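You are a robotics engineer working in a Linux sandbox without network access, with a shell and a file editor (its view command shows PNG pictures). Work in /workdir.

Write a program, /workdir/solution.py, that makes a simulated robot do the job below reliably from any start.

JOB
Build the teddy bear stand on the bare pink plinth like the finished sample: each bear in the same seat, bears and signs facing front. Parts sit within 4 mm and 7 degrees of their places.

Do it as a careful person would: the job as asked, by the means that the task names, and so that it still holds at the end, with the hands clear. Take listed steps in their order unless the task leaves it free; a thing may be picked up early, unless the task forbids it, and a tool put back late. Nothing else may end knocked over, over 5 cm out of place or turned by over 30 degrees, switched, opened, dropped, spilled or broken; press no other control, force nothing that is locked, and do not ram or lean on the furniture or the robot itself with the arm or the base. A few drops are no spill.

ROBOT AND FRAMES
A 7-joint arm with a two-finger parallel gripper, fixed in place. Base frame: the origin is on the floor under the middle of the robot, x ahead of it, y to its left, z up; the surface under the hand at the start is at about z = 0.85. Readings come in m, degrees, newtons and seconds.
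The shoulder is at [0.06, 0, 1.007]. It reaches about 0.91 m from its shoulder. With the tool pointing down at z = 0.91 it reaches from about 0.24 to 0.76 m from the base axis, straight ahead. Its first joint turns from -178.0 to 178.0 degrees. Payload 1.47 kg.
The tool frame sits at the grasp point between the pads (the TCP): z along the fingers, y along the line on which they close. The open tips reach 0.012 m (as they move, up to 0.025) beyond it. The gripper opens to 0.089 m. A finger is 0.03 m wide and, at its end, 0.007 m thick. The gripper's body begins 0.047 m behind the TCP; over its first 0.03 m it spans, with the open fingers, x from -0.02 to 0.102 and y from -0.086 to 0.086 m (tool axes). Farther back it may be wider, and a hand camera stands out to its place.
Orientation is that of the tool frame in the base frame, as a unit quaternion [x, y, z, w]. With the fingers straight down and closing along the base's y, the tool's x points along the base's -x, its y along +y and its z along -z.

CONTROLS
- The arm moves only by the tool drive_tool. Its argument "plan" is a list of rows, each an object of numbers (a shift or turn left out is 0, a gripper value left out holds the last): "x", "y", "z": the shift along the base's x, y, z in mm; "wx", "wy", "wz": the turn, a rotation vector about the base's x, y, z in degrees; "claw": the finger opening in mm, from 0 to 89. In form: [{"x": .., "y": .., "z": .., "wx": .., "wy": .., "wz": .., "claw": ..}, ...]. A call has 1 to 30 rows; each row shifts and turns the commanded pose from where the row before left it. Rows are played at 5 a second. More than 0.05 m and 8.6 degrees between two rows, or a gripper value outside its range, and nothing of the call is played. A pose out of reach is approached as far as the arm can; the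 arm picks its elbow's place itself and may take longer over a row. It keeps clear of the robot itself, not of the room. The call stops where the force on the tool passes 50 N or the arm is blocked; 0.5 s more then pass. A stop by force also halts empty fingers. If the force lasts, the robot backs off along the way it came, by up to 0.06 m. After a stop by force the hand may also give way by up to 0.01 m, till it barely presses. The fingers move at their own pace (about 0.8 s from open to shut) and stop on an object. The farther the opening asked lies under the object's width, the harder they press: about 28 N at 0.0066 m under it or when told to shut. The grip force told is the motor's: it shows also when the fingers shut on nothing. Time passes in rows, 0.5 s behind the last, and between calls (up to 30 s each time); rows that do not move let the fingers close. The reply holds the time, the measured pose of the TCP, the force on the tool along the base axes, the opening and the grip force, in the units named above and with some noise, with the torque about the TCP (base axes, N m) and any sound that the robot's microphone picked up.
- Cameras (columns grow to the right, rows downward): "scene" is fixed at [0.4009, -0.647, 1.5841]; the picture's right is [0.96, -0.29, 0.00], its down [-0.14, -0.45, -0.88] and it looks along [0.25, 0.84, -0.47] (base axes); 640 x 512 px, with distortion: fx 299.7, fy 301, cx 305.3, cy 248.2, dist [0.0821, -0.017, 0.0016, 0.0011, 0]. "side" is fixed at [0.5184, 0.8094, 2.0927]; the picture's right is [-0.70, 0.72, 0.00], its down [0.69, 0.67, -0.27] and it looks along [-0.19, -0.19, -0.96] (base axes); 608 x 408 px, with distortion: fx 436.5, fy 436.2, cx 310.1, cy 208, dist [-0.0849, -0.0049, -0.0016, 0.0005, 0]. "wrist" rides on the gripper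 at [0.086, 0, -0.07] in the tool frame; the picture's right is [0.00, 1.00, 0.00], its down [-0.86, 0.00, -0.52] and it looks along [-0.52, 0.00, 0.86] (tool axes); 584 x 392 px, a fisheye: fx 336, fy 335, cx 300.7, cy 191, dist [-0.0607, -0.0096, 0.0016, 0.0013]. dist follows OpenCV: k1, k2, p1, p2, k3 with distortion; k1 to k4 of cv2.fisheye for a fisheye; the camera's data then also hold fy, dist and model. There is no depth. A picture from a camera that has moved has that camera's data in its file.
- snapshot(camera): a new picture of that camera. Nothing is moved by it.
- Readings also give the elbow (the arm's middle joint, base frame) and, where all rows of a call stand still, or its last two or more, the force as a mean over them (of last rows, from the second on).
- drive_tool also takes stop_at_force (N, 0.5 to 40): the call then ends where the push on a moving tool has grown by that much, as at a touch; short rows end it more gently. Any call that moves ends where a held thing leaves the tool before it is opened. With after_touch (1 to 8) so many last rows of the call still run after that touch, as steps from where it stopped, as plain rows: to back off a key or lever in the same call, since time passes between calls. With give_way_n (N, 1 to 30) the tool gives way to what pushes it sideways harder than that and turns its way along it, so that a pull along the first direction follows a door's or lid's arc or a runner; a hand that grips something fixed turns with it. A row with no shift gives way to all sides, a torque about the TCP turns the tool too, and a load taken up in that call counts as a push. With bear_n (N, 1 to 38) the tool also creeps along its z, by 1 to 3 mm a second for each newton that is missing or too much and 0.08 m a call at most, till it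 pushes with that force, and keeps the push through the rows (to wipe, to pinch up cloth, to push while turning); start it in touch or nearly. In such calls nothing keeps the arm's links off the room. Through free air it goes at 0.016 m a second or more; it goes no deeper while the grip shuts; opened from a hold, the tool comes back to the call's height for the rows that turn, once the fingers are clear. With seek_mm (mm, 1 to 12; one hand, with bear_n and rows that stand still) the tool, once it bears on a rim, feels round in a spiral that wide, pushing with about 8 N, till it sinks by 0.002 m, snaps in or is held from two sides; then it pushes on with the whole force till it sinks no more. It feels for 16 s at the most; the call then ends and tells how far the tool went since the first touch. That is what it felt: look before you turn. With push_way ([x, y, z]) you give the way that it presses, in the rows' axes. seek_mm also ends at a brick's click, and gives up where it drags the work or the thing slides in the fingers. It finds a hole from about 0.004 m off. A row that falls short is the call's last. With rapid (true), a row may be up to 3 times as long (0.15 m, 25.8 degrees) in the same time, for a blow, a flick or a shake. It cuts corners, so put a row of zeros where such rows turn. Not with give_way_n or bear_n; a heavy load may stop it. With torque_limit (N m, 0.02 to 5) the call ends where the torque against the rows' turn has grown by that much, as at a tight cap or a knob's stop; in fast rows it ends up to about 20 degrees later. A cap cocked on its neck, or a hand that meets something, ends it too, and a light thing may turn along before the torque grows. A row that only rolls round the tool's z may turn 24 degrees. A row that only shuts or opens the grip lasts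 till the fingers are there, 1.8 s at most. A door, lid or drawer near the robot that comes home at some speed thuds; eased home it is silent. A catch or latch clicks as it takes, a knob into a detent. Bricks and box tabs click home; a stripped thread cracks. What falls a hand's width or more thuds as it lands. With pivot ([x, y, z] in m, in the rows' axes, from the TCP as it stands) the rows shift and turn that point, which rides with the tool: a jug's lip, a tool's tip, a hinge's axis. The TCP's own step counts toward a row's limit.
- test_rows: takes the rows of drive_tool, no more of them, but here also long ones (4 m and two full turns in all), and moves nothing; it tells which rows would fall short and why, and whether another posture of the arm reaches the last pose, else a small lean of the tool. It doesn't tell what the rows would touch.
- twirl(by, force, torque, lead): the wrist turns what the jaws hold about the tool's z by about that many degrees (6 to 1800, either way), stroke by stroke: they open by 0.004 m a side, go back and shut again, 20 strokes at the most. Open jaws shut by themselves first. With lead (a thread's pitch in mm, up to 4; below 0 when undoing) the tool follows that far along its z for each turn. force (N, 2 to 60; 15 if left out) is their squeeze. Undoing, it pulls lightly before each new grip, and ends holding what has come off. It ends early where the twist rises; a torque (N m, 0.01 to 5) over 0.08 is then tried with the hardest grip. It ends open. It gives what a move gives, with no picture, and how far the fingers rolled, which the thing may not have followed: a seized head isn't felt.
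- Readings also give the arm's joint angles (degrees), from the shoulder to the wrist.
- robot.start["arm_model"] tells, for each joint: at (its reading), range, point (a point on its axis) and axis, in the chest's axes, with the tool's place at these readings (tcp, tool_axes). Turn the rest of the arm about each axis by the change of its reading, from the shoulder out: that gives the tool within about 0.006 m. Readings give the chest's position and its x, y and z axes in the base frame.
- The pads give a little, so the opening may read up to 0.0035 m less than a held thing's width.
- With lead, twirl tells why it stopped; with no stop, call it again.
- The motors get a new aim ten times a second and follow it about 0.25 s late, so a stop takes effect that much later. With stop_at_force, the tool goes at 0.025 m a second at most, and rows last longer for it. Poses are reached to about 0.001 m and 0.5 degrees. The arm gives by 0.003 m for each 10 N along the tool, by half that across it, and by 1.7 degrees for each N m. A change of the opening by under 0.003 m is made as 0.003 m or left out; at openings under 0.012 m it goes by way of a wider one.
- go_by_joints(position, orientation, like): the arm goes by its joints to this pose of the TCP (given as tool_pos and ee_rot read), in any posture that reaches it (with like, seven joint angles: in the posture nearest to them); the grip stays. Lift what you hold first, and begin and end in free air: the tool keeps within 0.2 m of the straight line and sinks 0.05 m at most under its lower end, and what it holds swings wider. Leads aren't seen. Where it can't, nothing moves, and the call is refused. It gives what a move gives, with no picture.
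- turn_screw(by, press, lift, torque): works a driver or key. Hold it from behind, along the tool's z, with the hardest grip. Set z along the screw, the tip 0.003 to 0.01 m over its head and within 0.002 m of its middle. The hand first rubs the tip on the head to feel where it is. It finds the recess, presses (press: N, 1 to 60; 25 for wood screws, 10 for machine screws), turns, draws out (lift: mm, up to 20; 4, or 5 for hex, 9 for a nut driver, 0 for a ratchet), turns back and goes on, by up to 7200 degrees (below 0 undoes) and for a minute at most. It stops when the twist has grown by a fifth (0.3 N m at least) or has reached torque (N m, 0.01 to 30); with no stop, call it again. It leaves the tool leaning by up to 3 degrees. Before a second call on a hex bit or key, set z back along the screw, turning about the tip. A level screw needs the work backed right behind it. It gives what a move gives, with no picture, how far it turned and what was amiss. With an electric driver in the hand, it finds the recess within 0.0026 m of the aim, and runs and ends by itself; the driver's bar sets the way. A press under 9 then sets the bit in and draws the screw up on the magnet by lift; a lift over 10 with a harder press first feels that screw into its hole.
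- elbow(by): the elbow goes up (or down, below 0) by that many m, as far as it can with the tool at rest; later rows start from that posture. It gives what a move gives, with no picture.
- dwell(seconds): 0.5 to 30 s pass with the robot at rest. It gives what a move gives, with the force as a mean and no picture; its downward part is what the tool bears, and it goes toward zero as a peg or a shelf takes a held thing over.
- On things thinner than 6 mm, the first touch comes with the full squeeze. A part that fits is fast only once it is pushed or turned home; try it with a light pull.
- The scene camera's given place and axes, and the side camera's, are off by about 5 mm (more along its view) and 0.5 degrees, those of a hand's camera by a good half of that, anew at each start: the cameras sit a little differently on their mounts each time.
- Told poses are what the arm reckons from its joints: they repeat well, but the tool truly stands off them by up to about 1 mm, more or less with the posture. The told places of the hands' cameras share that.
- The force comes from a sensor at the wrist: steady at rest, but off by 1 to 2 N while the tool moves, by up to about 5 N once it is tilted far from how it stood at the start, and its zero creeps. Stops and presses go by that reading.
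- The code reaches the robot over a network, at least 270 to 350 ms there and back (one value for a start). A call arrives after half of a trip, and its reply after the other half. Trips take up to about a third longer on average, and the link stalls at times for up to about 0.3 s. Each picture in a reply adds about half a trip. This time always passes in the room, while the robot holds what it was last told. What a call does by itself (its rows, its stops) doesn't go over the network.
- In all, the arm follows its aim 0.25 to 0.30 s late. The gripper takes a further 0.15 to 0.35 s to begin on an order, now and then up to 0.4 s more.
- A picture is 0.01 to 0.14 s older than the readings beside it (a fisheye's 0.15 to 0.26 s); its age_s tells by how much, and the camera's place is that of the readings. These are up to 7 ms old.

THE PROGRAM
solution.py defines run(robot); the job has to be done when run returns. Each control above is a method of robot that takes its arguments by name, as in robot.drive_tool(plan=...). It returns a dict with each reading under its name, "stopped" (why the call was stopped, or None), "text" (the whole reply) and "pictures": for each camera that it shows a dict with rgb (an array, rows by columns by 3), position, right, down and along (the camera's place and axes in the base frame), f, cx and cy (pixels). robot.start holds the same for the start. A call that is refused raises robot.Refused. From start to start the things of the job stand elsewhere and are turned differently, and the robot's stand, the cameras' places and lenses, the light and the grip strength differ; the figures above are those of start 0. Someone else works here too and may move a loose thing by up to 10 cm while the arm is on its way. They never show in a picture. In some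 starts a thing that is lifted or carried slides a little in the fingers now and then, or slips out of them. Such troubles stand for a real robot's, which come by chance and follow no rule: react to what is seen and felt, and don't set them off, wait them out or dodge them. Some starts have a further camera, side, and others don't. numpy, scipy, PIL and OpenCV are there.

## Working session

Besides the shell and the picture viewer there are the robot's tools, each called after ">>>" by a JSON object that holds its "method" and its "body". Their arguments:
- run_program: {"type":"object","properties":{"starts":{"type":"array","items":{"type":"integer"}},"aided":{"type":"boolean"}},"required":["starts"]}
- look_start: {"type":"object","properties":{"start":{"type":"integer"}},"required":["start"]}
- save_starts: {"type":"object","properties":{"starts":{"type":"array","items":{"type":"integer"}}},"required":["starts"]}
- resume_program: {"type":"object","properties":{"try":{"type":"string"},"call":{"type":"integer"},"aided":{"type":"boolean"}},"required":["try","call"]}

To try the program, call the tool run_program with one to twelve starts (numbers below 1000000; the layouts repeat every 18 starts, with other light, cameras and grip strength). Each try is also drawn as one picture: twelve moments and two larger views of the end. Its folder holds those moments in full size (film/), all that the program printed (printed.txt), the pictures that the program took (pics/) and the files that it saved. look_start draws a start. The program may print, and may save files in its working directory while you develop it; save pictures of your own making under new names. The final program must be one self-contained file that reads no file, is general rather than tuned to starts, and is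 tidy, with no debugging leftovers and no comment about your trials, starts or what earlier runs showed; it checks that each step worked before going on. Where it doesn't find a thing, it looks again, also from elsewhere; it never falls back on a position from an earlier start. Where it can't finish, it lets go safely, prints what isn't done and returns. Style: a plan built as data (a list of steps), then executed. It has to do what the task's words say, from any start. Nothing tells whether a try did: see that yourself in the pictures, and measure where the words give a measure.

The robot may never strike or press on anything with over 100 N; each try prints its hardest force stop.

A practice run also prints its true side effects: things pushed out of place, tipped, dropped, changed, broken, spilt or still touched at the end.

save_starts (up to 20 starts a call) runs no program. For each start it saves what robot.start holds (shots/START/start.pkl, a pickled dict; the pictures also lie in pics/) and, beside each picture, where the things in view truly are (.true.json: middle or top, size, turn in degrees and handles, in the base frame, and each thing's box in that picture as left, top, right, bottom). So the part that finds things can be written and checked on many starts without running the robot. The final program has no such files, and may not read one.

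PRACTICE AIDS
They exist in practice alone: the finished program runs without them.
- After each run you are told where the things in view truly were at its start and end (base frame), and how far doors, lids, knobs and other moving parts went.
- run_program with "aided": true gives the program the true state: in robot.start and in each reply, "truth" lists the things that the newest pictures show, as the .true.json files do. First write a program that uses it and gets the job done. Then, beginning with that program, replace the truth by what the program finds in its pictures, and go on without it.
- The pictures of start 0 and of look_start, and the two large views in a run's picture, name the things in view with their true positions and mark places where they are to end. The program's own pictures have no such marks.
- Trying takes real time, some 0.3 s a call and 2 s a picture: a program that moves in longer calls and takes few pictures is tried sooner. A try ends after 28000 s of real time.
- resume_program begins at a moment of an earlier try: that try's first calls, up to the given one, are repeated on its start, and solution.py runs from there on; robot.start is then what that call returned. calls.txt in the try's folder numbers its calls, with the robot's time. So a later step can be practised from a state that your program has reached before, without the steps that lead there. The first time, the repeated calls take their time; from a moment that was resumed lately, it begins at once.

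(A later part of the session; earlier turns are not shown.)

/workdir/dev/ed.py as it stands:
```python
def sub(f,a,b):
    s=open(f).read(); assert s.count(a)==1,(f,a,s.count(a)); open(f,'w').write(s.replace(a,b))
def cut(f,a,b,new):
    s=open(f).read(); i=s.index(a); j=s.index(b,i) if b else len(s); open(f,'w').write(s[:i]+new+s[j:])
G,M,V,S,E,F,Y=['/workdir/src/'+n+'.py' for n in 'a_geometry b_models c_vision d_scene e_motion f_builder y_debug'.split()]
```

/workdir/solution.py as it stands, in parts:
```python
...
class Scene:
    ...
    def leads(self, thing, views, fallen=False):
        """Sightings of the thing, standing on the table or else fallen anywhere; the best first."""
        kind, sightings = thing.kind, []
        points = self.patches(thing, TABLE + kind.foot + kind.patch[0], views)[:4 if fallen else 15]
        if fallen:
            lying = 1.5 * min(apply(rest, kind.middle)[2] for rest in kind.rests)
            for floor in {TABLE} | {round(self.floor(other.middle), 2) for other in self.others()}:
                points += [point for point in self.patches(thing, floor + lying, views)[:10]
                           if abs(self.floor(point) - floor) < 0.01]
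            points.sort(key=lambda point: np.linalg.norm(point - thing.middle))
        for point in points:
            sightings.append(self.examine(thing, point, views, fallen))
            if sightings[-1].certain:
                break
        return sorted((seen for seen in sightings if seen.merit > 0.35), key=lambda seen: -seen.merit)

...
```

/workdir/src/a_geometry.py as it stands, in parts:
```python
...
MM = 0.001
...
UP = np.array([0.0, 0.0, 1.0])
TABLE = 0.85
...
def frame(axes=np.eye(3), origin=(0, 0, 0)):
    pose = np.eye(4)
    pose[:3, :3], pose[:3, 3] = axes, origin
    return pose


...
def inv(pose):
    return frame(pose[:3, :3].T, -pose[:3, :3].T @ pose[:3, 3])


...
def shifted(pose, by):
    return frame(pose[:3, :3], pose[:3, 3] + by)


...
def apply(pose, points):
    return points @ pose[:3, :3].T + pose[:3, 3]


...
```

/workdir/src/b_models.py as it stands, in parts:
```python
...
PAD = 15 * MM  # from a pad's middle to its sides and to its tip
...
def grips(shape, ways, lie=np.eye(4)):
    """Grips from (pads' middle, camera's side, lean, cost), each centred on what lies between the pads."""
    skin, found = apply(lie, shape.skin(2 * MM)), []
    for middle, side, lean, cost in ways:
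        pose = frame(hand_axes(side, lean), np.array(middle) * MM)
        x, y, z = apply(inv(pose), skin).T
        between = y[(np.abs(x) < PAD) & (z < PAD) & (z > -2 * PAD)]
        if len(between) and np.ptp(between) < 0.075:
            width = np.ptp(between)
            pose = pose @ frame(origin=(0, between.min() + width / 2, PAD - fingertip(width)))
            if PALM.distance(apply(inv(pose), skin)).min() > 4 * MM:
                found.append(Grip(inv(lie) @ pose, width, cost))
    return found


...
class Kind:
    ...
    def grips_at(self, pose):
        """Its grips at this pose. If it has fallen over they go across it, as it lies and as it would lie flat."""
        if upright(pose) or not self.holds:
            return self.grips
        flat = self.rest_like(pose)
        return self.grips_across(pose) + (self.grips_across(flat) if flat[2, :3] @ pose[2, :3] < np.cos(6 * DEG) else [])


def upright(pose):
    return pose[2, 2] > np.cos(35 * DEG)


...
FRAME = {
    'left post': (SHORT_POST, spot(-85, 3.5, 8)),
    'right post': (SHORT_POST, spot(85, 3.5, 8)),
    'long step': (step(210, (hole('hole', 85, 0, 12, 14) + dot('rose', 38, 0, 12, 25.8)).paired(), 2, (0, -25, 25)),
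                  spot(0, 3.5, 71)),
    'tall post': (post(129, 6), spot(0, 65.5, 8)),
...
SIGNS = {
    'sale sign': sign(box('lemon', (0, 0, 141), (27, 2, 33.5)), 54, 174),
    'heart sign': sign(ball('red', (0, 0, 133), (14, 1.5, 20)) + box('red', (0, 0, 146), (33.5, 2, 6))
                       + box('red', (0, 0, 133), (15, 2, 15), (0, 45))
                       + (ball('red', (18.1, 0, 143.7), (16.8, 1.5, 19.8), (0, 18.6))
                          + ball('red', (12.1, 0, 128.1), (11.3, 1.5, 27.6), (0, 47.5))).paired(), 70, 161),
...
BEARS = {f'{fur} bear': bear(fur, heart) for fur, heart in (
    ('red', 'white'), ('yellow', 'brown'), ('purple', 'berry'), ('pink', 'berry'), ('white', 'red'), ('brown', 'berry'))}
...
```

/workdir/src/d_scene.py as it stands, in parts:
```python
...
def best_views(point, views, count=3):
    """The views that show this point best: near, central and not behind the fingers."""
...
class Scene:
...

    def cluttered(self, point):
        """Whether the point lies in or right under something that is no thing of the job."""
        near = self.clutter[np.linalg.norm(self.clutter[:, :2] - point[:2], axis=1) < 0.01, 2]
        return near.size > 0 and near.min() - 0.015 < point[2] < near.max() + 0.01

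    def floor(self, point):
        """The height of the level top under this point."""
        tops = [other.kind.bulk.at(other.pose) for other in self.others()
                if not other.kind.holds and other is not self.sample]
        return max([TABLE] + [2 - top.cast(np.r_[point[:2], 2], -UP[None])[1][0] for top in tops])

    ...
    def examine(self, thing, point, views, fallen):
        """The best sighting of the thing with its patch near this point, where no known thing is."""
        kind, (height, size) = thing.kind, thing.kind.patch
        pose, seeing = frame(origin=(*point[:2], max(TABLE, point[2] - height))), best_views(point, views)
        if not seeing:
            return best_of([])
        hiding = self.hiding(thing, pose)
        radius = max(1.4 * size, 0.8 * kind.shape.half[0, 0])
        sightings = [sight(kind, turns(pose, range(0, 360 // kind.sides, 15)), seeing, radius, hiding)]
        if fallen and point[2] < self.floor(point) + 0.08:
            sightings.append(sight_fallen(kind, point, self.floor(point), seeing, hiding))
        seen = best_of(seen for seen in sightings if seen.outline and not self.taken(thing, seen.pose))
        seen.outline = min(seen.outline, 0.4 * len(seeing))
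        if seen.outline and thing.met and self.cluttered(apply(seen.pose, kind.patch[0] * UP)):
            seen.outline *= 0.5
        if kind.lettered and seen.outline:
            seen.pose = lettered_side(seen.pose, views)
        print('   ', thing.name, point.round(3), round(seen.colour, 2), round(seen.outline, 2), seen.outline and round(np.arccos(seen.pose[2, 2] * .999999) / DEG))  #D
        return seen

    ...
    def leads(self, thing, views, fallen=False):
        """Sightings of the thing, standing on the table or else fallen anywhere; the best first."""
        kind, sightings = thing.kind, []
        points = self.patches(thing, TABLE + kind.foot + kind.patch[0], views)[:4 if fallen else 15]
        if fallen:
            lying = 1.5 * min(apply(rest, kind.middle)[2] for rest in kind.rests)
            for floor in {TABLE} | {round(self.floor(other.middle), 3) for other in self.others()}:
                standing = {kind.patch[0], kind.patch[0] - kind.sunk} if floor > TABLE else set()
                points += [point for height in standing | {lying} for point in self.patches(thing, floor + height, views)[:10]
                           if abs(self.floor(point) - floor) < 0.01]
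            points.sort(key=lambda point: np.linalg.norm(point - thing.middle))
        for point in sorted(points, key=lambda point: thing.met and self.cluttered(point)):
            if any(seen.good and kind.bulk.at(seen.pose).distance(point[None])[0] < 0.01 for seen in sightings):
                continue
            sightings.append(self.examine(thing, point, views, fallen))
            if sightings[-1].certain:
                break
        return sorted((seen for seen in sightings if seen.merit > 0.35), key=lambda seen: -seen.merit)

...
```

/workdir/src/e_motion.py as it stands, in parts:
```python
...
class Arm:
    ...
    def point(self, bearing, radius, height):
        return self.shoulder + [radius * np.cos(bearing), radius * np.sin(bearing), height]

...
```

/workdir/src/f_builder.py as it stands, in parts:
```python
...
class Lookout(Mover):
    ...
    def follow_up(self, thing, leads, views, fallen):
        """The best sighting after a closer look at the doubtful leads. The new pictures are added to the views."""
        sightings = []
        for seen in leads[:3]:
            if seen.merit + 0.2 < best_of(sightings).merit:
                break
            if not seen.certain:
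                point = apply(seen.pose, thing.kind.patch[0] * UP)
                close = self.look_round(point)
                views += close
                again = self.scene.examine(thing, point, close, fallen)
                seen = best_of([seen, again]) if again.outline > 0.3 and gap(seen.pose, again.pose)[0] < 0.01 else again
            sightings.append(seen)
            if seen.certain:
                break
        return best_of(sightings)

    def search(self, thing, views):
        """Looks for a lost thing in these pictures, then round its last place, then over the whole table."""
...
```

View /tmp/m.png

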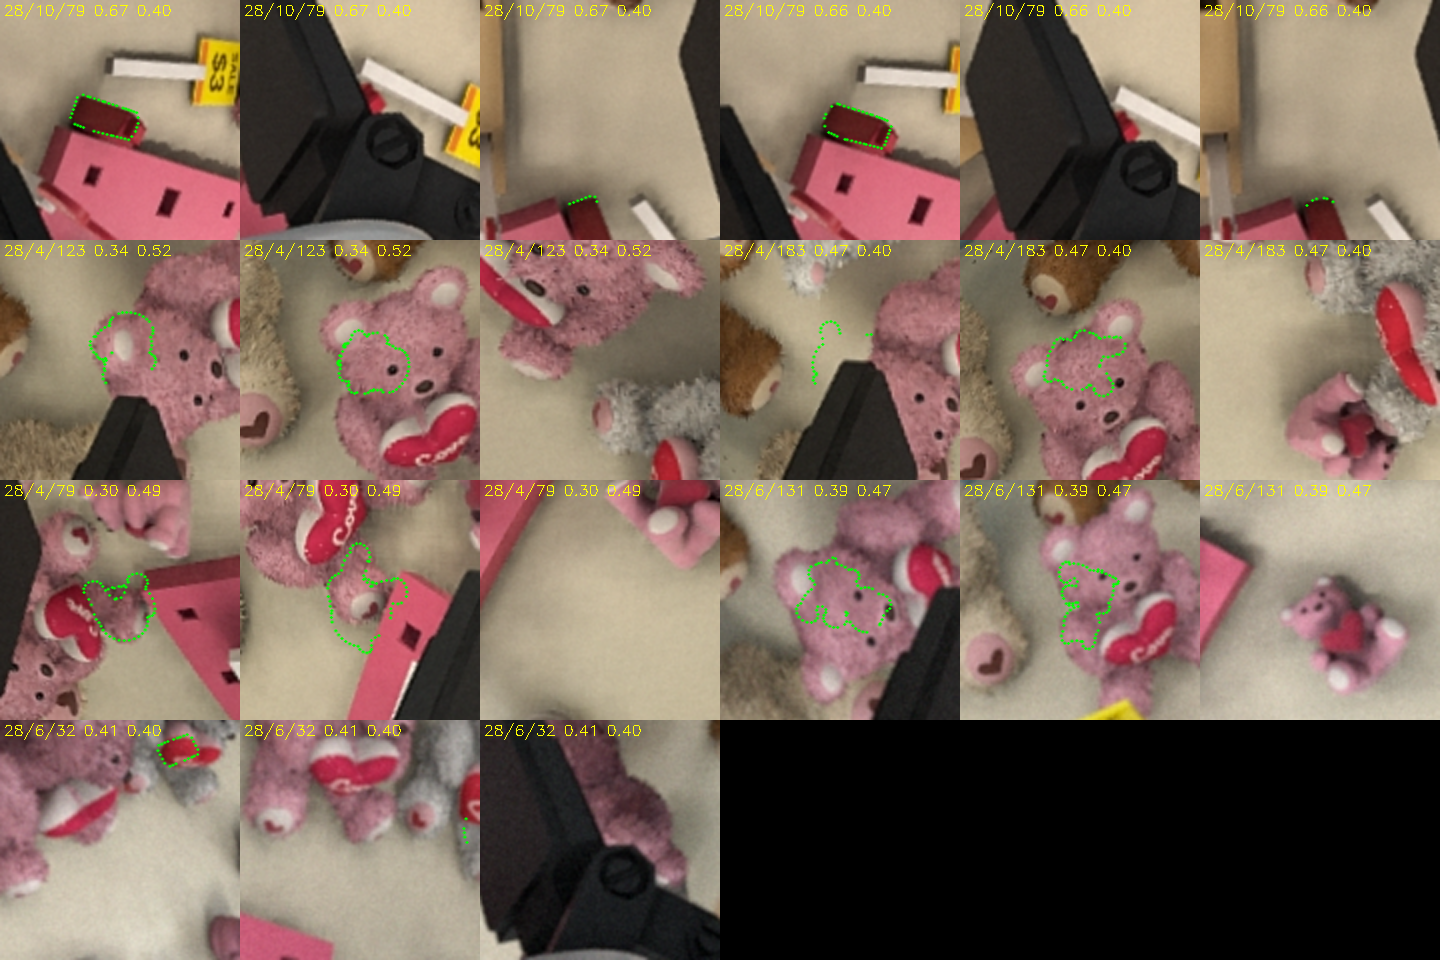

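```bash
cd /workdir && cat > /tmp/e.py <<'E'
exec(open('/workdir/dev/ed.py').read())
cut(S,'''    def cluttered(self, point):''','''    def floor(self, point):''','''    def seeing(self, thing, point, views):
        """The best views of the thing at this point, but for those in which clutter would hide it."""
        def clear(way, offsets=self.clutter - point):
            along = np.clip(offsets @ way / (way @ way), 0, 1)
            return np.linalg.norm(offsets - along[:, None] * way, axis=1).min(initial=1) > 8 * MM
        return best_views(point, [view for view in views if not thing.met or clear(view.eye - point)])

''')
sub(S,'''        pose, seeing = frame(origin=(*point[:2], max(TABLE, point[2] - height))), best_views(point, views)
''','''        pose, seeing = frame(origin=(*point[:2], max(TABLE, point[2] - height))), self.seeing(thing, point, views)
''')
sub(S,'''        seen.outline = min(seen.outline, 0.4 * len(seeing))
        if seen.outline and thing.met and self.cluttered(apply(seen.pose, kind.patch[0] * UP)):
            seen.outline *= 0.5
''','''        if seen.outline:
            count = min(len(seeing), len(self.seeing(thing, apply(seen.pose, height * UP), views)))
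            seen.outline = min(seen.outline, 0.4 * count)
''')
sub(S,"for point in sorted(points, key=lambda point: thing.met and self.cluttered(point)):","for point in points:")
sub(F,'''            if seen.certain:
                break
        if seen.likely:
            thing.pose = seen.pose
''','''            if seen.good:
                break
        if seen.likely:
            thing.pose, thing.met = seen.pose, True
''')
cut(M,'''        x, y, z = apply(inv(pose), skin).T
''','''            pose = pose @ frame(origin=(0, between''','''        x, y, z = apply(inv(pose), skin).T
        core, between, wider = (y[(np.abs(x) < PAD + more) & (z < PAD + more) & (z > -2 * PAD)] for more in (-3 * MM, 0, 3 * MM))
        if len(core) and np.ptp(between) < 0.076 and np.ptp(wider) < np.ptp(core) + 4 * MM:
            width = np.ptp(between)
''')
sub(M,'''each centred on what lies between the pads."""''','''each centred on what lies between the pads.

    Those are left out in which the part is widest at the pads' rim.
    """''')
E
python /tmp/e.py; export OMP_NUM_THREADS=1 OPENBLAS_NUM_THREADS=1
cat > /tmp/t.py <<'E'
exec(open('/workdir/dev/lib.py').read())
for n,k in list(FRAME.items())+[(n,(k,0)) for n,k in list(SIGNS.items())+list(BEARS.items())[:1]]:
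    k=k[0]; print(n,len(k.grips),collections.Counter(round(g.width*1000) for g in k.grips))
    for r in k.rests:
        if k.holds and not upright(r):
            G=k.grips_at(shifted(r,[.5,0,TABLE])); print('   ',r[2,:3].round(2),len(G),collections.Counter((round(g.cost,1),round(g.width*1000)) for g in G))
E
python /tmp/t.py;  (python dev/drops.py 0 > /tmp/a.txt 2>&1 & python dev/drops.py 1 > /tmp/b.txt 2>&1; wait); cat /tmp/a.txt /tmp/b.txt | grep 'pink\|right'
```

```text
left post 120 Counter({20: 120})
    [-1.  0.  0.] 180 Counter({(0.0, 20): 30, (0.4, 20): 30, (0.5, 20): 30, (0.9, 20): 30, (1.0, 20): 30, (1.4, 20): 30})
right post 120 Counter({20: 120})
    [-1.  0.  0.] 180 Counter({(0.0, 20): 30, (0.4, 20): 30, (0.5, 20): 30, (0.9, 20): 30, (1.0, 20): 30, (1.4, 20): 30})
long step 80 Counter({58: 80})
tall post 120 Counter({20: 120})
    [-1.  0.  0.] 172 Counter({(0.5, 20): 30, (0.9, 20): 30, (0.0, 20): 28, (0.4, 20): 28, (1.0, 20): 28, (1.4, 20): 28})
square step 60 Counter({58: 60})
sale sign 30 Counter({4: 30})
    [0. 1. 0.] 118 Counter({(0.0, 12): 30, (0.4, 12): 30, (0.5, 12): 29, (0.9, 12): 29})
    [-0. -1.  0.] 118 Counter({(0.0, 12): 30, (0.4, 12): 30, (0.5, 12): 29, (0.9, 12): 29})
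    [0.98 0.   0.19] 86 Counter({(0.4, 12): 23, (0.0, 12): 21, (0.5, 12): 21, (0.9, 12): 21})
    [-0.98  0.    0.19] 86 Counter({(0.4, 12): 23, (0.0, 12): 21, (0.5, 12): 21, (0.9, 12): 21})
heart sign 16 Counter({4: 16})
    [0. 1. 0.] 120 Counter({(0.0, 12): 30, (0.4, 12): 30, (0.5, 12): 30, (0.9, 12): 30})
    [-0. -1.  0.] 120 Counter({(0.0, 12): 30, (0.4, 12): 30, (0.5, 12): 30, (0.9, 12): 30})
    [0.98 0.   0.19] 84 Counter({(0.5, 12): 22, (0.9, 12): 22, (0.4, 12): 21, (0.0, 12): 19})
    [-0.98  0.    0.19] 84 Counter({(0.5, 12): 22, (0.9, 12): 22, (0.4, 12): 21, (0.0, 12): 19})
red bear 97 Counter({35: 48, 37: 30, 42: 19})
    [ 0.    0.97 -0.24] 66 Counter({(0.5, 54): 30, (0.9, 54): 30, (0.0, 42): 4, (0.4, 42): 2})
    [ 0.6  -0.79 -0.12] 52 Counter({(0.9, 61): 11, (0.5, 61): 10, (0.9, 60): 9, (0.5, 60): 8, (0.0, 37): 4, (0.4, 37): 4, (0.9, 59): 4, (0.5, 59): 2})
    [-0.61 -0.78 -0.12] 52 Counter({(0.9, 60): 12, (0.5, 60): 9, (0.5, 61): 9, (0.9, 61): 8, (0.0, 37): 4, (0.4, 37): 4, (0.9, 59): 4, (0.5, 59): 2})
    [ 0.14 -0.98 -0.15] 76 Counter({(0.5, 57): 14, (0.9, 57): 14, (0.5, 54): 12, (0.9, 54): 12, (0.0, 42): 8, (0.4, 42): 8, (0.5, 55): 2, (0.9, 55): 2, (0.5, 56): 2, (0.9, 56): 2})
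    [ 0.95 -0.24  0.22] 56 Counter({(0.0, 37): 20, (0.4, 37): 20, (0.0, 38): 4, (0.4, 38): 4, (0.0, 39): 2, (0.4, 39): 2, (0.5, 55): 2, (0.9, 55): 2})
    [-0.95 -0.24  0.22] 56 Counter({(0.0, 37): 20, (0.4, 37): 20, (0.0, 38): 4, (0.4, 38): 4, (0.0, 39): 2, (0.4, 39): 2, (0.5, 55): 2, (0.9, 55): 2})
    [ 0.97  0.17 -0.19] 83 Counter({(0.0, 37): 16, (0.4, 37): 14, (0.5, 58): 8, (0.9, 58): 8, (0.0, 38): 4, (0.5, 55): 4, (0.9, 55): 4, (0.4, 38): 3, (0.0, 39): 2, (0.4, 39): 2, (0.0, 41): 2, (0.4, 40): 2, (0.4, 41): 2, (0.5, 53): 2, (0.9, 53): 2, (0.5, 54): 2, (0.9, 54): 2, (0.5, 57): 2, (0.9, 57): 2})
    [-0.97  0.17 -0.19] 83 Counter({(0.0, 37): 16, (0.4, 37): 14, (0.5, 58): 8, (0.9, 58): 8, (0.0, 38): 4, (0.4, 39): 4, (0.5, 55): 4, (0.9, 55): 4, (0.4, 38): 3, (0.0, 39): 2, (0.0, 41): 2, (0.4, 41): 2, (0.5, 53): 2, (0.9, 53): 2, (0.5, 54): 2, (0.9, 54): 2, (0.5, 57): 2, (0.9, 57): 2})
28/6/32 right post [35, 36, 37] true tilt 0 [(0.4, 0.4, 1.4, 1), (0.4, 0.4, 1.4, 1), (0.39, 0.4, 0.9, 2)] 18 s
28/6/131 pink bear [132, 133, 134] true tilt 100 [(0.51, 0.41, 1.8, 102), (0.25, 0.27, 293.6, 103), (0.24, 0.25, 275.7, 93)] 15 s
28/10/79 right post [82, 83, 84] true tilt 0 [(0.67, 0.4, 13.9, 107), (0.66, 0.4, 15.6, 74)] 7 s
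28/14/29 right post [33, 34, 35] true tilt 90 [(0.34, 0.59, 1.7, 88)] 14 s
28/4/79 pink bear [82, 83, 84] true tilt 97 [(0.52, 0.51, 2.2, 100)] 7 s
28/4/123 pink bear [124, 125, 126] true tilt 98 [(0.48, 0.52, 1.4, 98)] 11 s
28/4/183 pink bear [184, 185, 186] true tilt 97 [(0.59, 0.49, 2.4, 101)] 7 s
28/9/66 pink bear [69, 70, 71] true tilt 97 [(0.54, 0.54, 1.8, 97)] 4 s
28/13/34 right post [37, 38, 39] true tilt 0 [(0.36, 0.4, 180.0, 0)] 9 s
```

```bash
cd /workdir && wc -l src/*.py && ls dev && cat dev/make.py
```

```text
  201 src/a_geometry.py
  222 src/b_models.py
  270 src/c_vision.py
  265 src/d_scene.py
  219 src/e_motion.py
  614 src/f_builder.py
   59 src/y_debug.py
 1850 total
base.py
bearfit.py
cam0.py
col.py
col2.py
d.sh
drops.py
dry.py
e1.py
e2.py
e3.py
e4.py
e5.py
ed.py
ev.sh
lay.py
lib.py
make.py
mk.sh
mont.py
partfit.py
replay.py
score.py
stock.py
t1.py
t10.py
t11.py
t2.py
t3.py
t4.py
t5.py
t6.py
t7.py
t8.py
t9.py
v1.py
import glob,sys
final=sys.argv[1:]==['final']
src=''.join(open(f).read() for f in sorted(glob.glob('/workdir/src/[a-x]_*.py' if final else '/workdir/src/[a-y]_*.py')))
if final: src=''.join(l for l in src.splitlines(True) if not l.rstrip().endswith('#D'))
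if not final and sys.argv[1:]: src=src.replace('MODE = {}','MODE = '+sys.argv[1])
open('/workdir/solution.py','w').write(src); compile(src,'s','exec'); print(len(src.splitlines()),'lines')
```

```bash
cd /workdir && cat src/a_geometry.py src/b_models.py
```

```text
"""Builds the teddy bear stand on the bare plinth, after the finished sample.

Things are found in the wrist camera's pictures by fitting their shapes. The job is a list of
steps, each a part and its place on the plinth; every step is looked at before the next begins.
"""
import collections
import contextlib
import functools
import itertools
from dataclasses import dataclass, field

import cv2
import numpy as np
from scipy import ndimage
from scipy.optimize import linear_sum_assignment
from scipy.spatial import ConvexHull, cKDTree
from scipy.spatial.transform import Rotation

MM = 0.001
DEG = np.pi / 180
UP = np.array([0.0, 0.0, 1.0])
TABLE = 0.85


# ---------------------------------------------------------------- poses

def rot(vector):
    return cv2.Rodrigues(np.asarray(vector, float))[0]


def rotvec(matrix):
    return Rotation.from_matrix(matrix).as_rotvec()


def euler(x=0, y=0, z=0):
    """Turns about the fixed x, y and z axes, in that order, in degrees."""
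    return rot([0, 0, z * DEG]) @ rot([0, y * DEG, 0]) @ rot([x * DEG, 0, 0])


def frame(axes=np.eye(3), origin=(0, 0, 0)):
    pose = np.eye(4)
    pose[:3, :3], pose[:3, 3] = axes, origin
    return pose


def spot(x=0, y=0, z=0, yaw=0):
    """An upright pose from millimetres and degrees."""
    return frame(euler(z=yaw), np.array([x, y, z]) * MM)


def inv(pose):
    return frame(pose[:3, :3].T, -pose[:3, :3].T @ pose[:3, 3])


def trued(pose):
    """The pose with its axes made square again."""
    return frame(rot(rotvec(pose[:3, :3])), pose[:3, 3])


def twist(six):
    return frame(rot(six[3:]), six[:3])


def shifted(pose, by):
    return frame(pose[:3, :3], pose[:3, 3] + by)


def pivoted(pose, point, turn):
    return frame(rot(turn) @ pose[:3, :3], point + rot(turn) @ (pose[:3, 3] - point))


def apply(pose, points):
    return points @ pose[:3, :3].T + pose[:3, 3]


def gap(a, b):
    """Distance (m) and angle (degrees) between two poses."""
    cosine = (np.trace(a[:3, :3].T @ b[:3, :3]) - 1) / 2
    return np.linalg.norm(a[:3, 3] - b[:3, 3]), np.arccos(np.clip(cosine, -1, 1)) / DEG


def unit(vectors):
    return vectors / (np.linalg.norm(vectors, axis=-1, keepdims=True) + 1e-12)


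def lattice(*axes):
    return np.stack(np.meshgrid(*axes, indexing='ij'), -1).reshape(-1, len(axes))


# ---------------------------------------------------------------- shapes

class Shape:
    """A union of painted boxes and ellipsoids. Pieces without paint only hide others."""

    def __init__(self, oval, paint, centre, half, axes):
        self.oval, self.paint, self.centre, self.half, self.axes = oval, paint, centre, half, axes

    def __add__(self, other):
        return Shape(*(np.concatenate(pair) for pair in zip(vars(self).values(), vars(other).values())))

    def at(self, pose):
        """The shape at this pose. A stick shows its true white only where it lies and has the light on it."""
        paint = np.where(self.paint == 'stick', 'white', self.paint) if abs(pose[2, 2]) < 0.5 else self.paint
        return Shape(self.oval, paint, apply(pose, self.centre), self.half, pose[:3, :3] @ self.axes)

    def part(self, index):
        return Shape(*(values[[index]] for values in vars(self).values()))

    def blank(self):
        return Shape(self.oval, np.full(len(self.oval), ''), self.centre, self.half, self.axes)

    def paired(self):
        """This shape and its mirror image in x."""
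        flip = np.diag([-1.0, 1, 1])
        return self + Shape(self.oval, self.paint, self.centre @ flip, self.half, flip @ self.axes @ flip)

    def corners(self):
        """The eight corners of the box round each piece."""
        signs = lattice([-1, 1], [-1, 1], [-1, 1])
        return self.centre[:, None] + (signs * self.half[:, None]) @ self.axes.transpose(0, 2, 1)

    def cast(self, eye, rays):
        """For each ray, the piece that it meets first (-1: none) and after how many of its lengths."""
        first, depth = np.full(len(rays), -1), np.full(len(rays), np.inf)
        ways, offsets = unit(rays), self.centre - eye
        aside = (offsets ** 2).sum(1)[:, None] - (offsets @ ways.T) ** 2
        near = aside < (self.half ** 2).sum(1)[:, None]
        for i in np.flatnonzero(near.any(1)):
            scale, k = self.axes[i] / self.half[i], np.flatnonzero(near[i])
            o, d = -offsets[i] @ scale, rays[k] @ scale + 1e-12
            if self.oval[i]:
                a, b = (d * d).sum(1), d @ o
                root = b * b - a * (o @ o - 1)
                t, hit = (-b - np.sqrt(np.abs(root))) / a, root > 0
            else:
                t = ((-np.sign(d) - o) / d).max(1)
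                hit = t < ((np.sign(d) - o) / d).min(1)
            hit &= (t > 0) & (t < depth[k])
            first[k[hit]], depth[k[hit]] = i, t[hit]
        return first, depth

    def outline(self, eye, step):
        """Points on each painted piece's outline as seen from the eye, their tangents and pieces."""
        points, tangents, pieces = [], [], []
        for i in np.flatnonzero(self.paint != ''):
            span = self.axes[i] * self.half[i]
            o = (eye - self.centre[i]) @ self.axes[i] / self.half[i]
            if self.oval[i]:
                count = max(8, int(2 * np.pi * np.sort(self.half[i])[1:].mean() / step))
                angle = np.arange(count)[:, None] * 2 * np.pi / count
                a, b = np.linalg.svd(o[None])[2][1:]
                ring = np.sqrt(max(0, 1 - 1 / (o @ o))) * (np.cos(angle) * a + np.sin(angle) * b)
                lines = [(o / (o @ o) + ring, np.cos(angle) * b - np.sin(angle) * a)]
            else:
                lines = []
                for k, a, b in itertools.product(range(3), (-1, 1), (-1, 1)):
                    count = int(2 * self.half[i, k] / step)
                    if count > 1 and (o[k - 1] * a > 1) != (o[k - 2] * b > 1):
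                        line = np.zeros((count, 3))
                        line[:, k] = np.linspace(-1, 1, count + 2)[1:-1]
                        line[:, k - 1], line[:, k - 2] = a, b
                        lines.append((line, np.tile(np.eye(3)[k], (count, 1))))
            for line, along in lines:
                points.append(self.centre[i] + line @ span.T)
                tangents.append(along @ span.T)
                pieces.append(np.full(len(line), i))
        return np.vstack(points), np.vstack(tangents), np.concatenate(pieces)

    def skin(self, step=4 * MM):
        """Points spread over the surface."""
        points = []
        for oval, centre, half, axes in zip(self.oval, self.centre, self.half, self.axes):
            cube = lattice(*(np.linspace(-1, 1, int(2 * h / step) + 2) for h in half))
            cube = cube[np.abs(cube).max(1) == 1]
            points.append(centre + ((unit(cube) if oval else cube) * half) @ axes.T)
        points = np.vstack(points)
        return points[np.unique(np.round(points / step * 1.5), axis=0, return_index=True)[1]]

    def distance(self, points):
        """How far each point is from the boxes round the pieces; below zero inside."""
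        out = np.abs((points - self.centre[:, None]) @ self.axes) - self.half[:, None]
        return (np.linalg.norm(np.maximum(out, 0), axis=2) + np.minimum(out.max(2), 0)).min(0)


def joined(shapes):
    return functools.reduce(Shape.__add__, shapes)


def piece(oval, paint, centre, half, angles):
    return Shape(np.array([oval]), np.array([paint]), np.array([centre]) * MM, np.array([half]) * MM,
                 euler(*angles)[None])


def box(paint, centre, half, angles=()):
    return piece(False, paint, centre, half, angles)


def ball(paint, centre, half, angles=()):
    return piece(True, paint, centre, half, angles)


# ---------------------------------------------------------------- the hand, in the tool frame

PALM = (box('', (4, 0, -62), (25, 51, 15)) + box('', (-5, 0, -114), (47, 50, 37)) + box('', (0, 0, -220), (44, 44, 70))
        + box('', (93, 0, -82), (21, 16, 20)) + box('', (60, 0, -110), (30, 6, 24)))
PAD = 15 * MM  # from a pad's middle to its sides and to its tip


def fingertip(opening):
    """How far the finger tips reach beyond the TCP."""
    return np.sqrt(0.055 ** 2 - (opening / 2 - 0.009) ** 2) - 0.0299


def fingers(opening):
    inner, tip = opening / 2 / MM, fingertip(opening) / MM
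    return joined(box('', (0, side * (inner + thick / 2), tip - (a + b) / 2), (wide / 2, thick / 2, (b - a) / 2))
                  for a, b, wide, thick in ((0, 20, 31, 8), (20, 44, 33, 15), (44, 58, 34, 28), (58, 100, 18, 43))
                  for side in (-1, 1))


def hand_axes(side, lean):
    """The hand pointing down, its camera towards that heading and its fingers leaning that way."""
    return euler(180, -lean, side)


# ---------------------------------------------------------------- the kit
# Millimetres, from the middle of each thing's foot; its front is towards -y.

@dataclass(eq=False)
class Grip:
    pose: np.ndarray  # of the TCP, in the part's frame
    width: float
    cost: float


QUARTERS, LEANS = (0, 90, 180, 270), range(-48, 65, 8)
HOVER = 0.015  # how far a part is lifted clear of what bore it


def grips(shape, ways, lie=np.eye(4)):
    """Grips from (pads' middle, camera's side, lean, cost), each centred on what lies between the pads.

    Those are left out in which the part is widest at the pads' rim.
    """
    skin, found = apply(lie, shape.skin(2 * MM)), []
    for middle, side, lean, cost in ways:
        pose = frame(hand_axes(side, lean), np.array(middle) * MM)
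        x, y, z = apply(inv(pose), skin).T
        core, between, wider = (y[(np.abs(x) < PAD + more) & (z < PAD + more) & (z > -2 * PAD)] for more in (-3 * MM, 0, 3 * MM))
        if len(core) and np.ptp(between) < 0.076 and np.ptp(wider) < np.ptp(core) + 4 * MM:
            width = np.ptp(between)
            pose = pose @ frame(origin=(0, between.min() + width / 2, PAD - fingertip(width)))
            if PALM.distance(apply(inv(pose), skin)).min() > 4 * MM:
                found.append(Grip(inv(lie) @ pose, width, cost))
    return found


def pad_height(lean):
    """The least height of the pads' middle over a level top, in mm."""
    return 2 + 15 * np.cos(lean * DEG) + 15.5 * abs(np.sin(lean * DEG))


@dataclass(eq=False)
class Kind:
    shape: Shape  # its first piece has its main paint
    bulk: Shape  # the boxes that others keep clear of
    sides: int  # how many turns about z leave it the same
    patch: tuple  # height and size of the patch of main paint that gives it away
    foot: float = 0  # its height over the table as it is laid out
    sunk: float = 0  # how far it goes into or over what bears it
    grips: list = field(default_factory=list)
    holds: tuple = ()  # the heights at which it can be taken when it has fallen over
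    lettered: bool = False

    @property
    def lift(self):
        return (self.sunk + HOVER) * UP

    def skin(self):
        return self.shape.skin() if self.holds else self.bulk.skin(max(4 * MM, self.bulk.half[:, 2].max() / 6))

    def middle(self):
        return self.skin.mean(0)

    def rests(self):
        """The poses in which it can lie on a level top, with its middle over the origin."""
        faces = ConvexHull(self.skin).equations
        ups, heights = -faces[:, :3], -faces @ np.r_[self.middle, 1]
        stable = (ups @ ups.T * heights - heights[:, None]).max(0) < 0.1 * MM
        rests = []
        for i in sorted(np.flatnonzero(stable & (heights < np.where(ups[:, 2] > 0.9, 0.07, 0.03))), key=heights.item):
            if all(alike[2, :3] @ ups[i] < np.cos(25 * DEG) for rest in rests for alike in self.alike(rest)):
                turn = Rotation.align_vectors([UP], [ups[i]])[0].as_matrix()
                rests.append(frame(turn, heights[i] * UP - turn @ self.middle))
        return rests

    def rest_like(self, pose):
        """The way of lying that is nearest to how it is tilted at this pose."""
        return max((lie for rest in self.rests for lie in self.alike(rest)), key=lambda lie: lie[2, :3] @ pose[2, :3])

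    def alike(self, pose, sides=None):
        """The poses that leave it the same as this one."""
        return [pose @ spot(yaw=angle) for angle in range(0, 360, 360 // (sides or self.sides))]

    def grips_across(self, pose):
        floor, heading = apply(pose, self.skin)[:, 2].min() / MM, np.arctan2(pose[1, 2], pose[0, 2]) / DEG
        points = [apply(pose, height * MM * UP) / MM for height in self.holds]
        ways = [((x, y, max(z, floor + pad_height(lean) + spare)), heading + side, lean, rank / 2 + spare / 8)
                for rank, (x, y, z) in enumerate(points) for side in (0, 180) for lean in LEANS for spare in (0, 3)]
        return grips(self.shape, dict.fromkeys(ways), pose)

    def grips_at(self, pose):
        """Its grips at this pose. If it has fallen over they go across it, as it lies and as it would lie flat."""
        if upright(pose) or not self.holds:
            return self.grips
        flat = self.rest_like(pose)
        return self.grips_across(pose) + (self.grips_across(flat) if flat[2, :3] @ pose[2, :3] < np.cos(6 * DEG) else [])


def upright(pose):
    return pose[2, 2] > np.cos(35 * DEG)


def hole(paint, x, y, z, width):
    return box(paint, (x, y, z), (width / 2, width / 2, 0.03))


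def dot(paint, x, y, z, radius):
    return ball(paint, (x, y, z + 0.02), (radius, radius, 0.1))


def rod(paint, bottom, top, width):
    return box(paint, (0, 0, (bottom + top) / 2), (width / 2, width / 2, (top - bottom) / 2))


def slab(paint, length, width, height):
    """A flat block, known by its top alone."""
    return (box(paint, (0, 0, height - 0.05), (length / 2, width / 2, 0.05))
            + box('', (0, 0, height / 2 - 0.05), (length / 2, width / 2, height / 2 - 0.05)))


def post(height, foot):
    shape = (rod('red', 0.5, height - 11.5, 19.8) + rod('red', height - 12, height - 1.8, 12)
             + rod('red', height - 8, height, 8.4))
    bulk = rod('', 0, height - 11, 20) + rod('', height - 11, height, 12)
    ways = [((0, 0, height - down), side, lean, cost)
            for down, cost in ((25, 0), (13, 0.6)) for side in QUARTERS for lean in LEANS]
    return Kind(shape, bulk, 4, (height / 2 * MM, 8 * MM), foot * MM, 18 * MM, grips(bulk, ways),
                (height - 28, height / 2, 25))


def step(length, marks, sides, offsets):
    shape = slab('white', length, 58, 12) + marks
    ways = [((x, 0, pad_height(lean)), side, lean, abs(x) / 40)
            for x in offsets for side in range(0, 360, 360 // sides) for lean in LEANS]
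    return Kind(shape, shape.part(1), sides, (12 * MM, (12 + length / 9) * MM), 0, 11 * MM, grips(shape.part(1), ways))


def sign(plate, width, top):
    stick = rod('stick', 0.4, 116, 11.8)
    bulk = stick + box('', (0, 0, (top + 108) / 2), (width / 2, 2, (top - 108) / 2))
    ways = [((0, 0, top - 21), side, lean, max(lean, 0) / 30) for side in (0, 180) for lean in LEANS]
    return Kind(plate + stick, bulk, 1, (140 * MM, 10 * MM), 6 * MM, 18 * MM, grips(bulk, ways), (85, 65), lettered=True)


def bear(fur, heart):
    shape = (ball(fur, (0, 3.3, 51.8), (19.4, 15.7, 16.2), (-6,)) + ball(fur, (0, -10.6, 49), (7.1, 8, 4), (-21,))
             + ball(fur, (0, 6.8, 19.5), (20.3, 17, 19.5)) + ball(fur, (0, 9.5, 6.3), (20.1, 17.3, 4))
             + (ball(fur, (14.2, 4.8, 65.3), (7.1, 4.9, 7.7))
                + ball(fur, (19.7, -2.7, 29.1), (7, 14.2, 7.6), (15, 9, -6))
                + ball(fur, (14.6, -10.2, 6.3), (9, 16.1, 6.8), (0, 0, 19))
                + ball(fur, (19.2, -21.5, 9.3), (8.5, 6.6, 10), (-14, 0, 18))
                + ball(heart, (3.1, -14.4, 27.5), (8.3, 6.1, 13.6), (0, 50))
                + ball('dark', (7.3, -11, 57.4), (1.9, 1.7, 1.9))).paired())
    bulk = box('', (0, 0, 19), (27, 27, 19)) + box('', (0, 1, 55), (21, 18, 18))
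    ways = [((0, 4, 60), side, lean, 0 if side % 180 == 90 else 0.8) for side in range(0, 360, 45) for lean in LEANS]
    return Kind(shape, bulk, 1, (40 * MM, 14 * MM), grips=grips(shape, ways), holds=(56, 30))


def base(shape):
    return Kind(shape, shape.part(1), 1, (shape.centre[0, 2], 0.4 * shape.half[0, 0]))


PLINTH = base(slab('plinth', 270, 194, 26) + hole('socket', 0, 65.5, 26, 22) + dot('white', 0, -60, 26, 27)
              + (hole('socket', 85, 3.5, 26, 22) + hole('socket', 100, 71.5, 26, 14)
                 + dot('white', 80, -60, 26, 27)).paired())
HOLDER = base(slab('wood', 180, 96, 24) + hole('dark', 60, -28.6, 24, 22).paired())
SHORT_POST = post(74, 0)
FRAME = {
    'left post': (SHORT_POST, spot(-85, 3.5, 8)),
    'right post': (SHORT_POST, spot(85, 3.5, 8)),
    'long step': (step(210, (hole('hole', 85, 0, 12, 14) + dot('rose', 38, 0, 12, 25.8)).paired(), 2, (0, -25, 25)),
                  spot(0, 3.5, 71)),
    'tall post': (post(129, 6), spot(0, 65.5, 8)),
    'square step': (step(58, hole('hole', 0, 0, 12, 14), 4, (0,)), spot(0, 65.5, 126)),
}
SIGNS = {
    'sale sign': sign(box('lemon', (0, 0, 141), (27, 2, 33.5)), 54, 174),
    'heart sign': sign(ball('red', (0, 0, 133), (14, 1.5, 20)) + box('red', (0, 0, 146), (33.5, 2, 6))
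                       + box('red', (0, 0, 133), (15, 2, 15), (0, 45))
                       + (ball('red', (18.1, 0, 143.7), (16.8, 1.5, 19.8), (0, 18.6))
                          + ball('red', (12.1, 0, 128.1), (11.3, 1.5, 27.6), (0, 47.5))).paired(), 70, 161),
}
BEARS = {f'{fur} bear': bear(fur, heart) for fur, heart in (
    ('red', 'white'), ('yellow', 'brown'), ('purple', 'berry'), ('pink', 'berry'), ('white', 'red'), ('brown', 'berry'))}
SEATS = [spot(0, -60, 26), spot(-80, -60, 26), spot(80, -60, 26), spot(-38, 3.5, 83), spot(38, 3.5, 83), spot(0, 65.5, 138)]
SIGN_SOCKETS = [spot(100, 71.5, 8), spot(-100, 71.5, 8)]


def sample():
    """The finished stand, with bears of no colour and without its signs."""
    seated = BEARS['red bear'].shape.blank()
    shape = joined([PLINTH.shape] + [kind.shape.at(place) for kind, place in FRAME.values()] + [seated.at(s) for s in SEATS])
    bulk = box('', (0, 0, 50), (135, 97, 50)) + box('', (0, 35, 128), (135, 62, 28)) + box('', (0, 66, 184), (135, 30, 28))
    return Kind(shape, bulk, 1, PLINTH.patch)


SAMPLE = sample()
```

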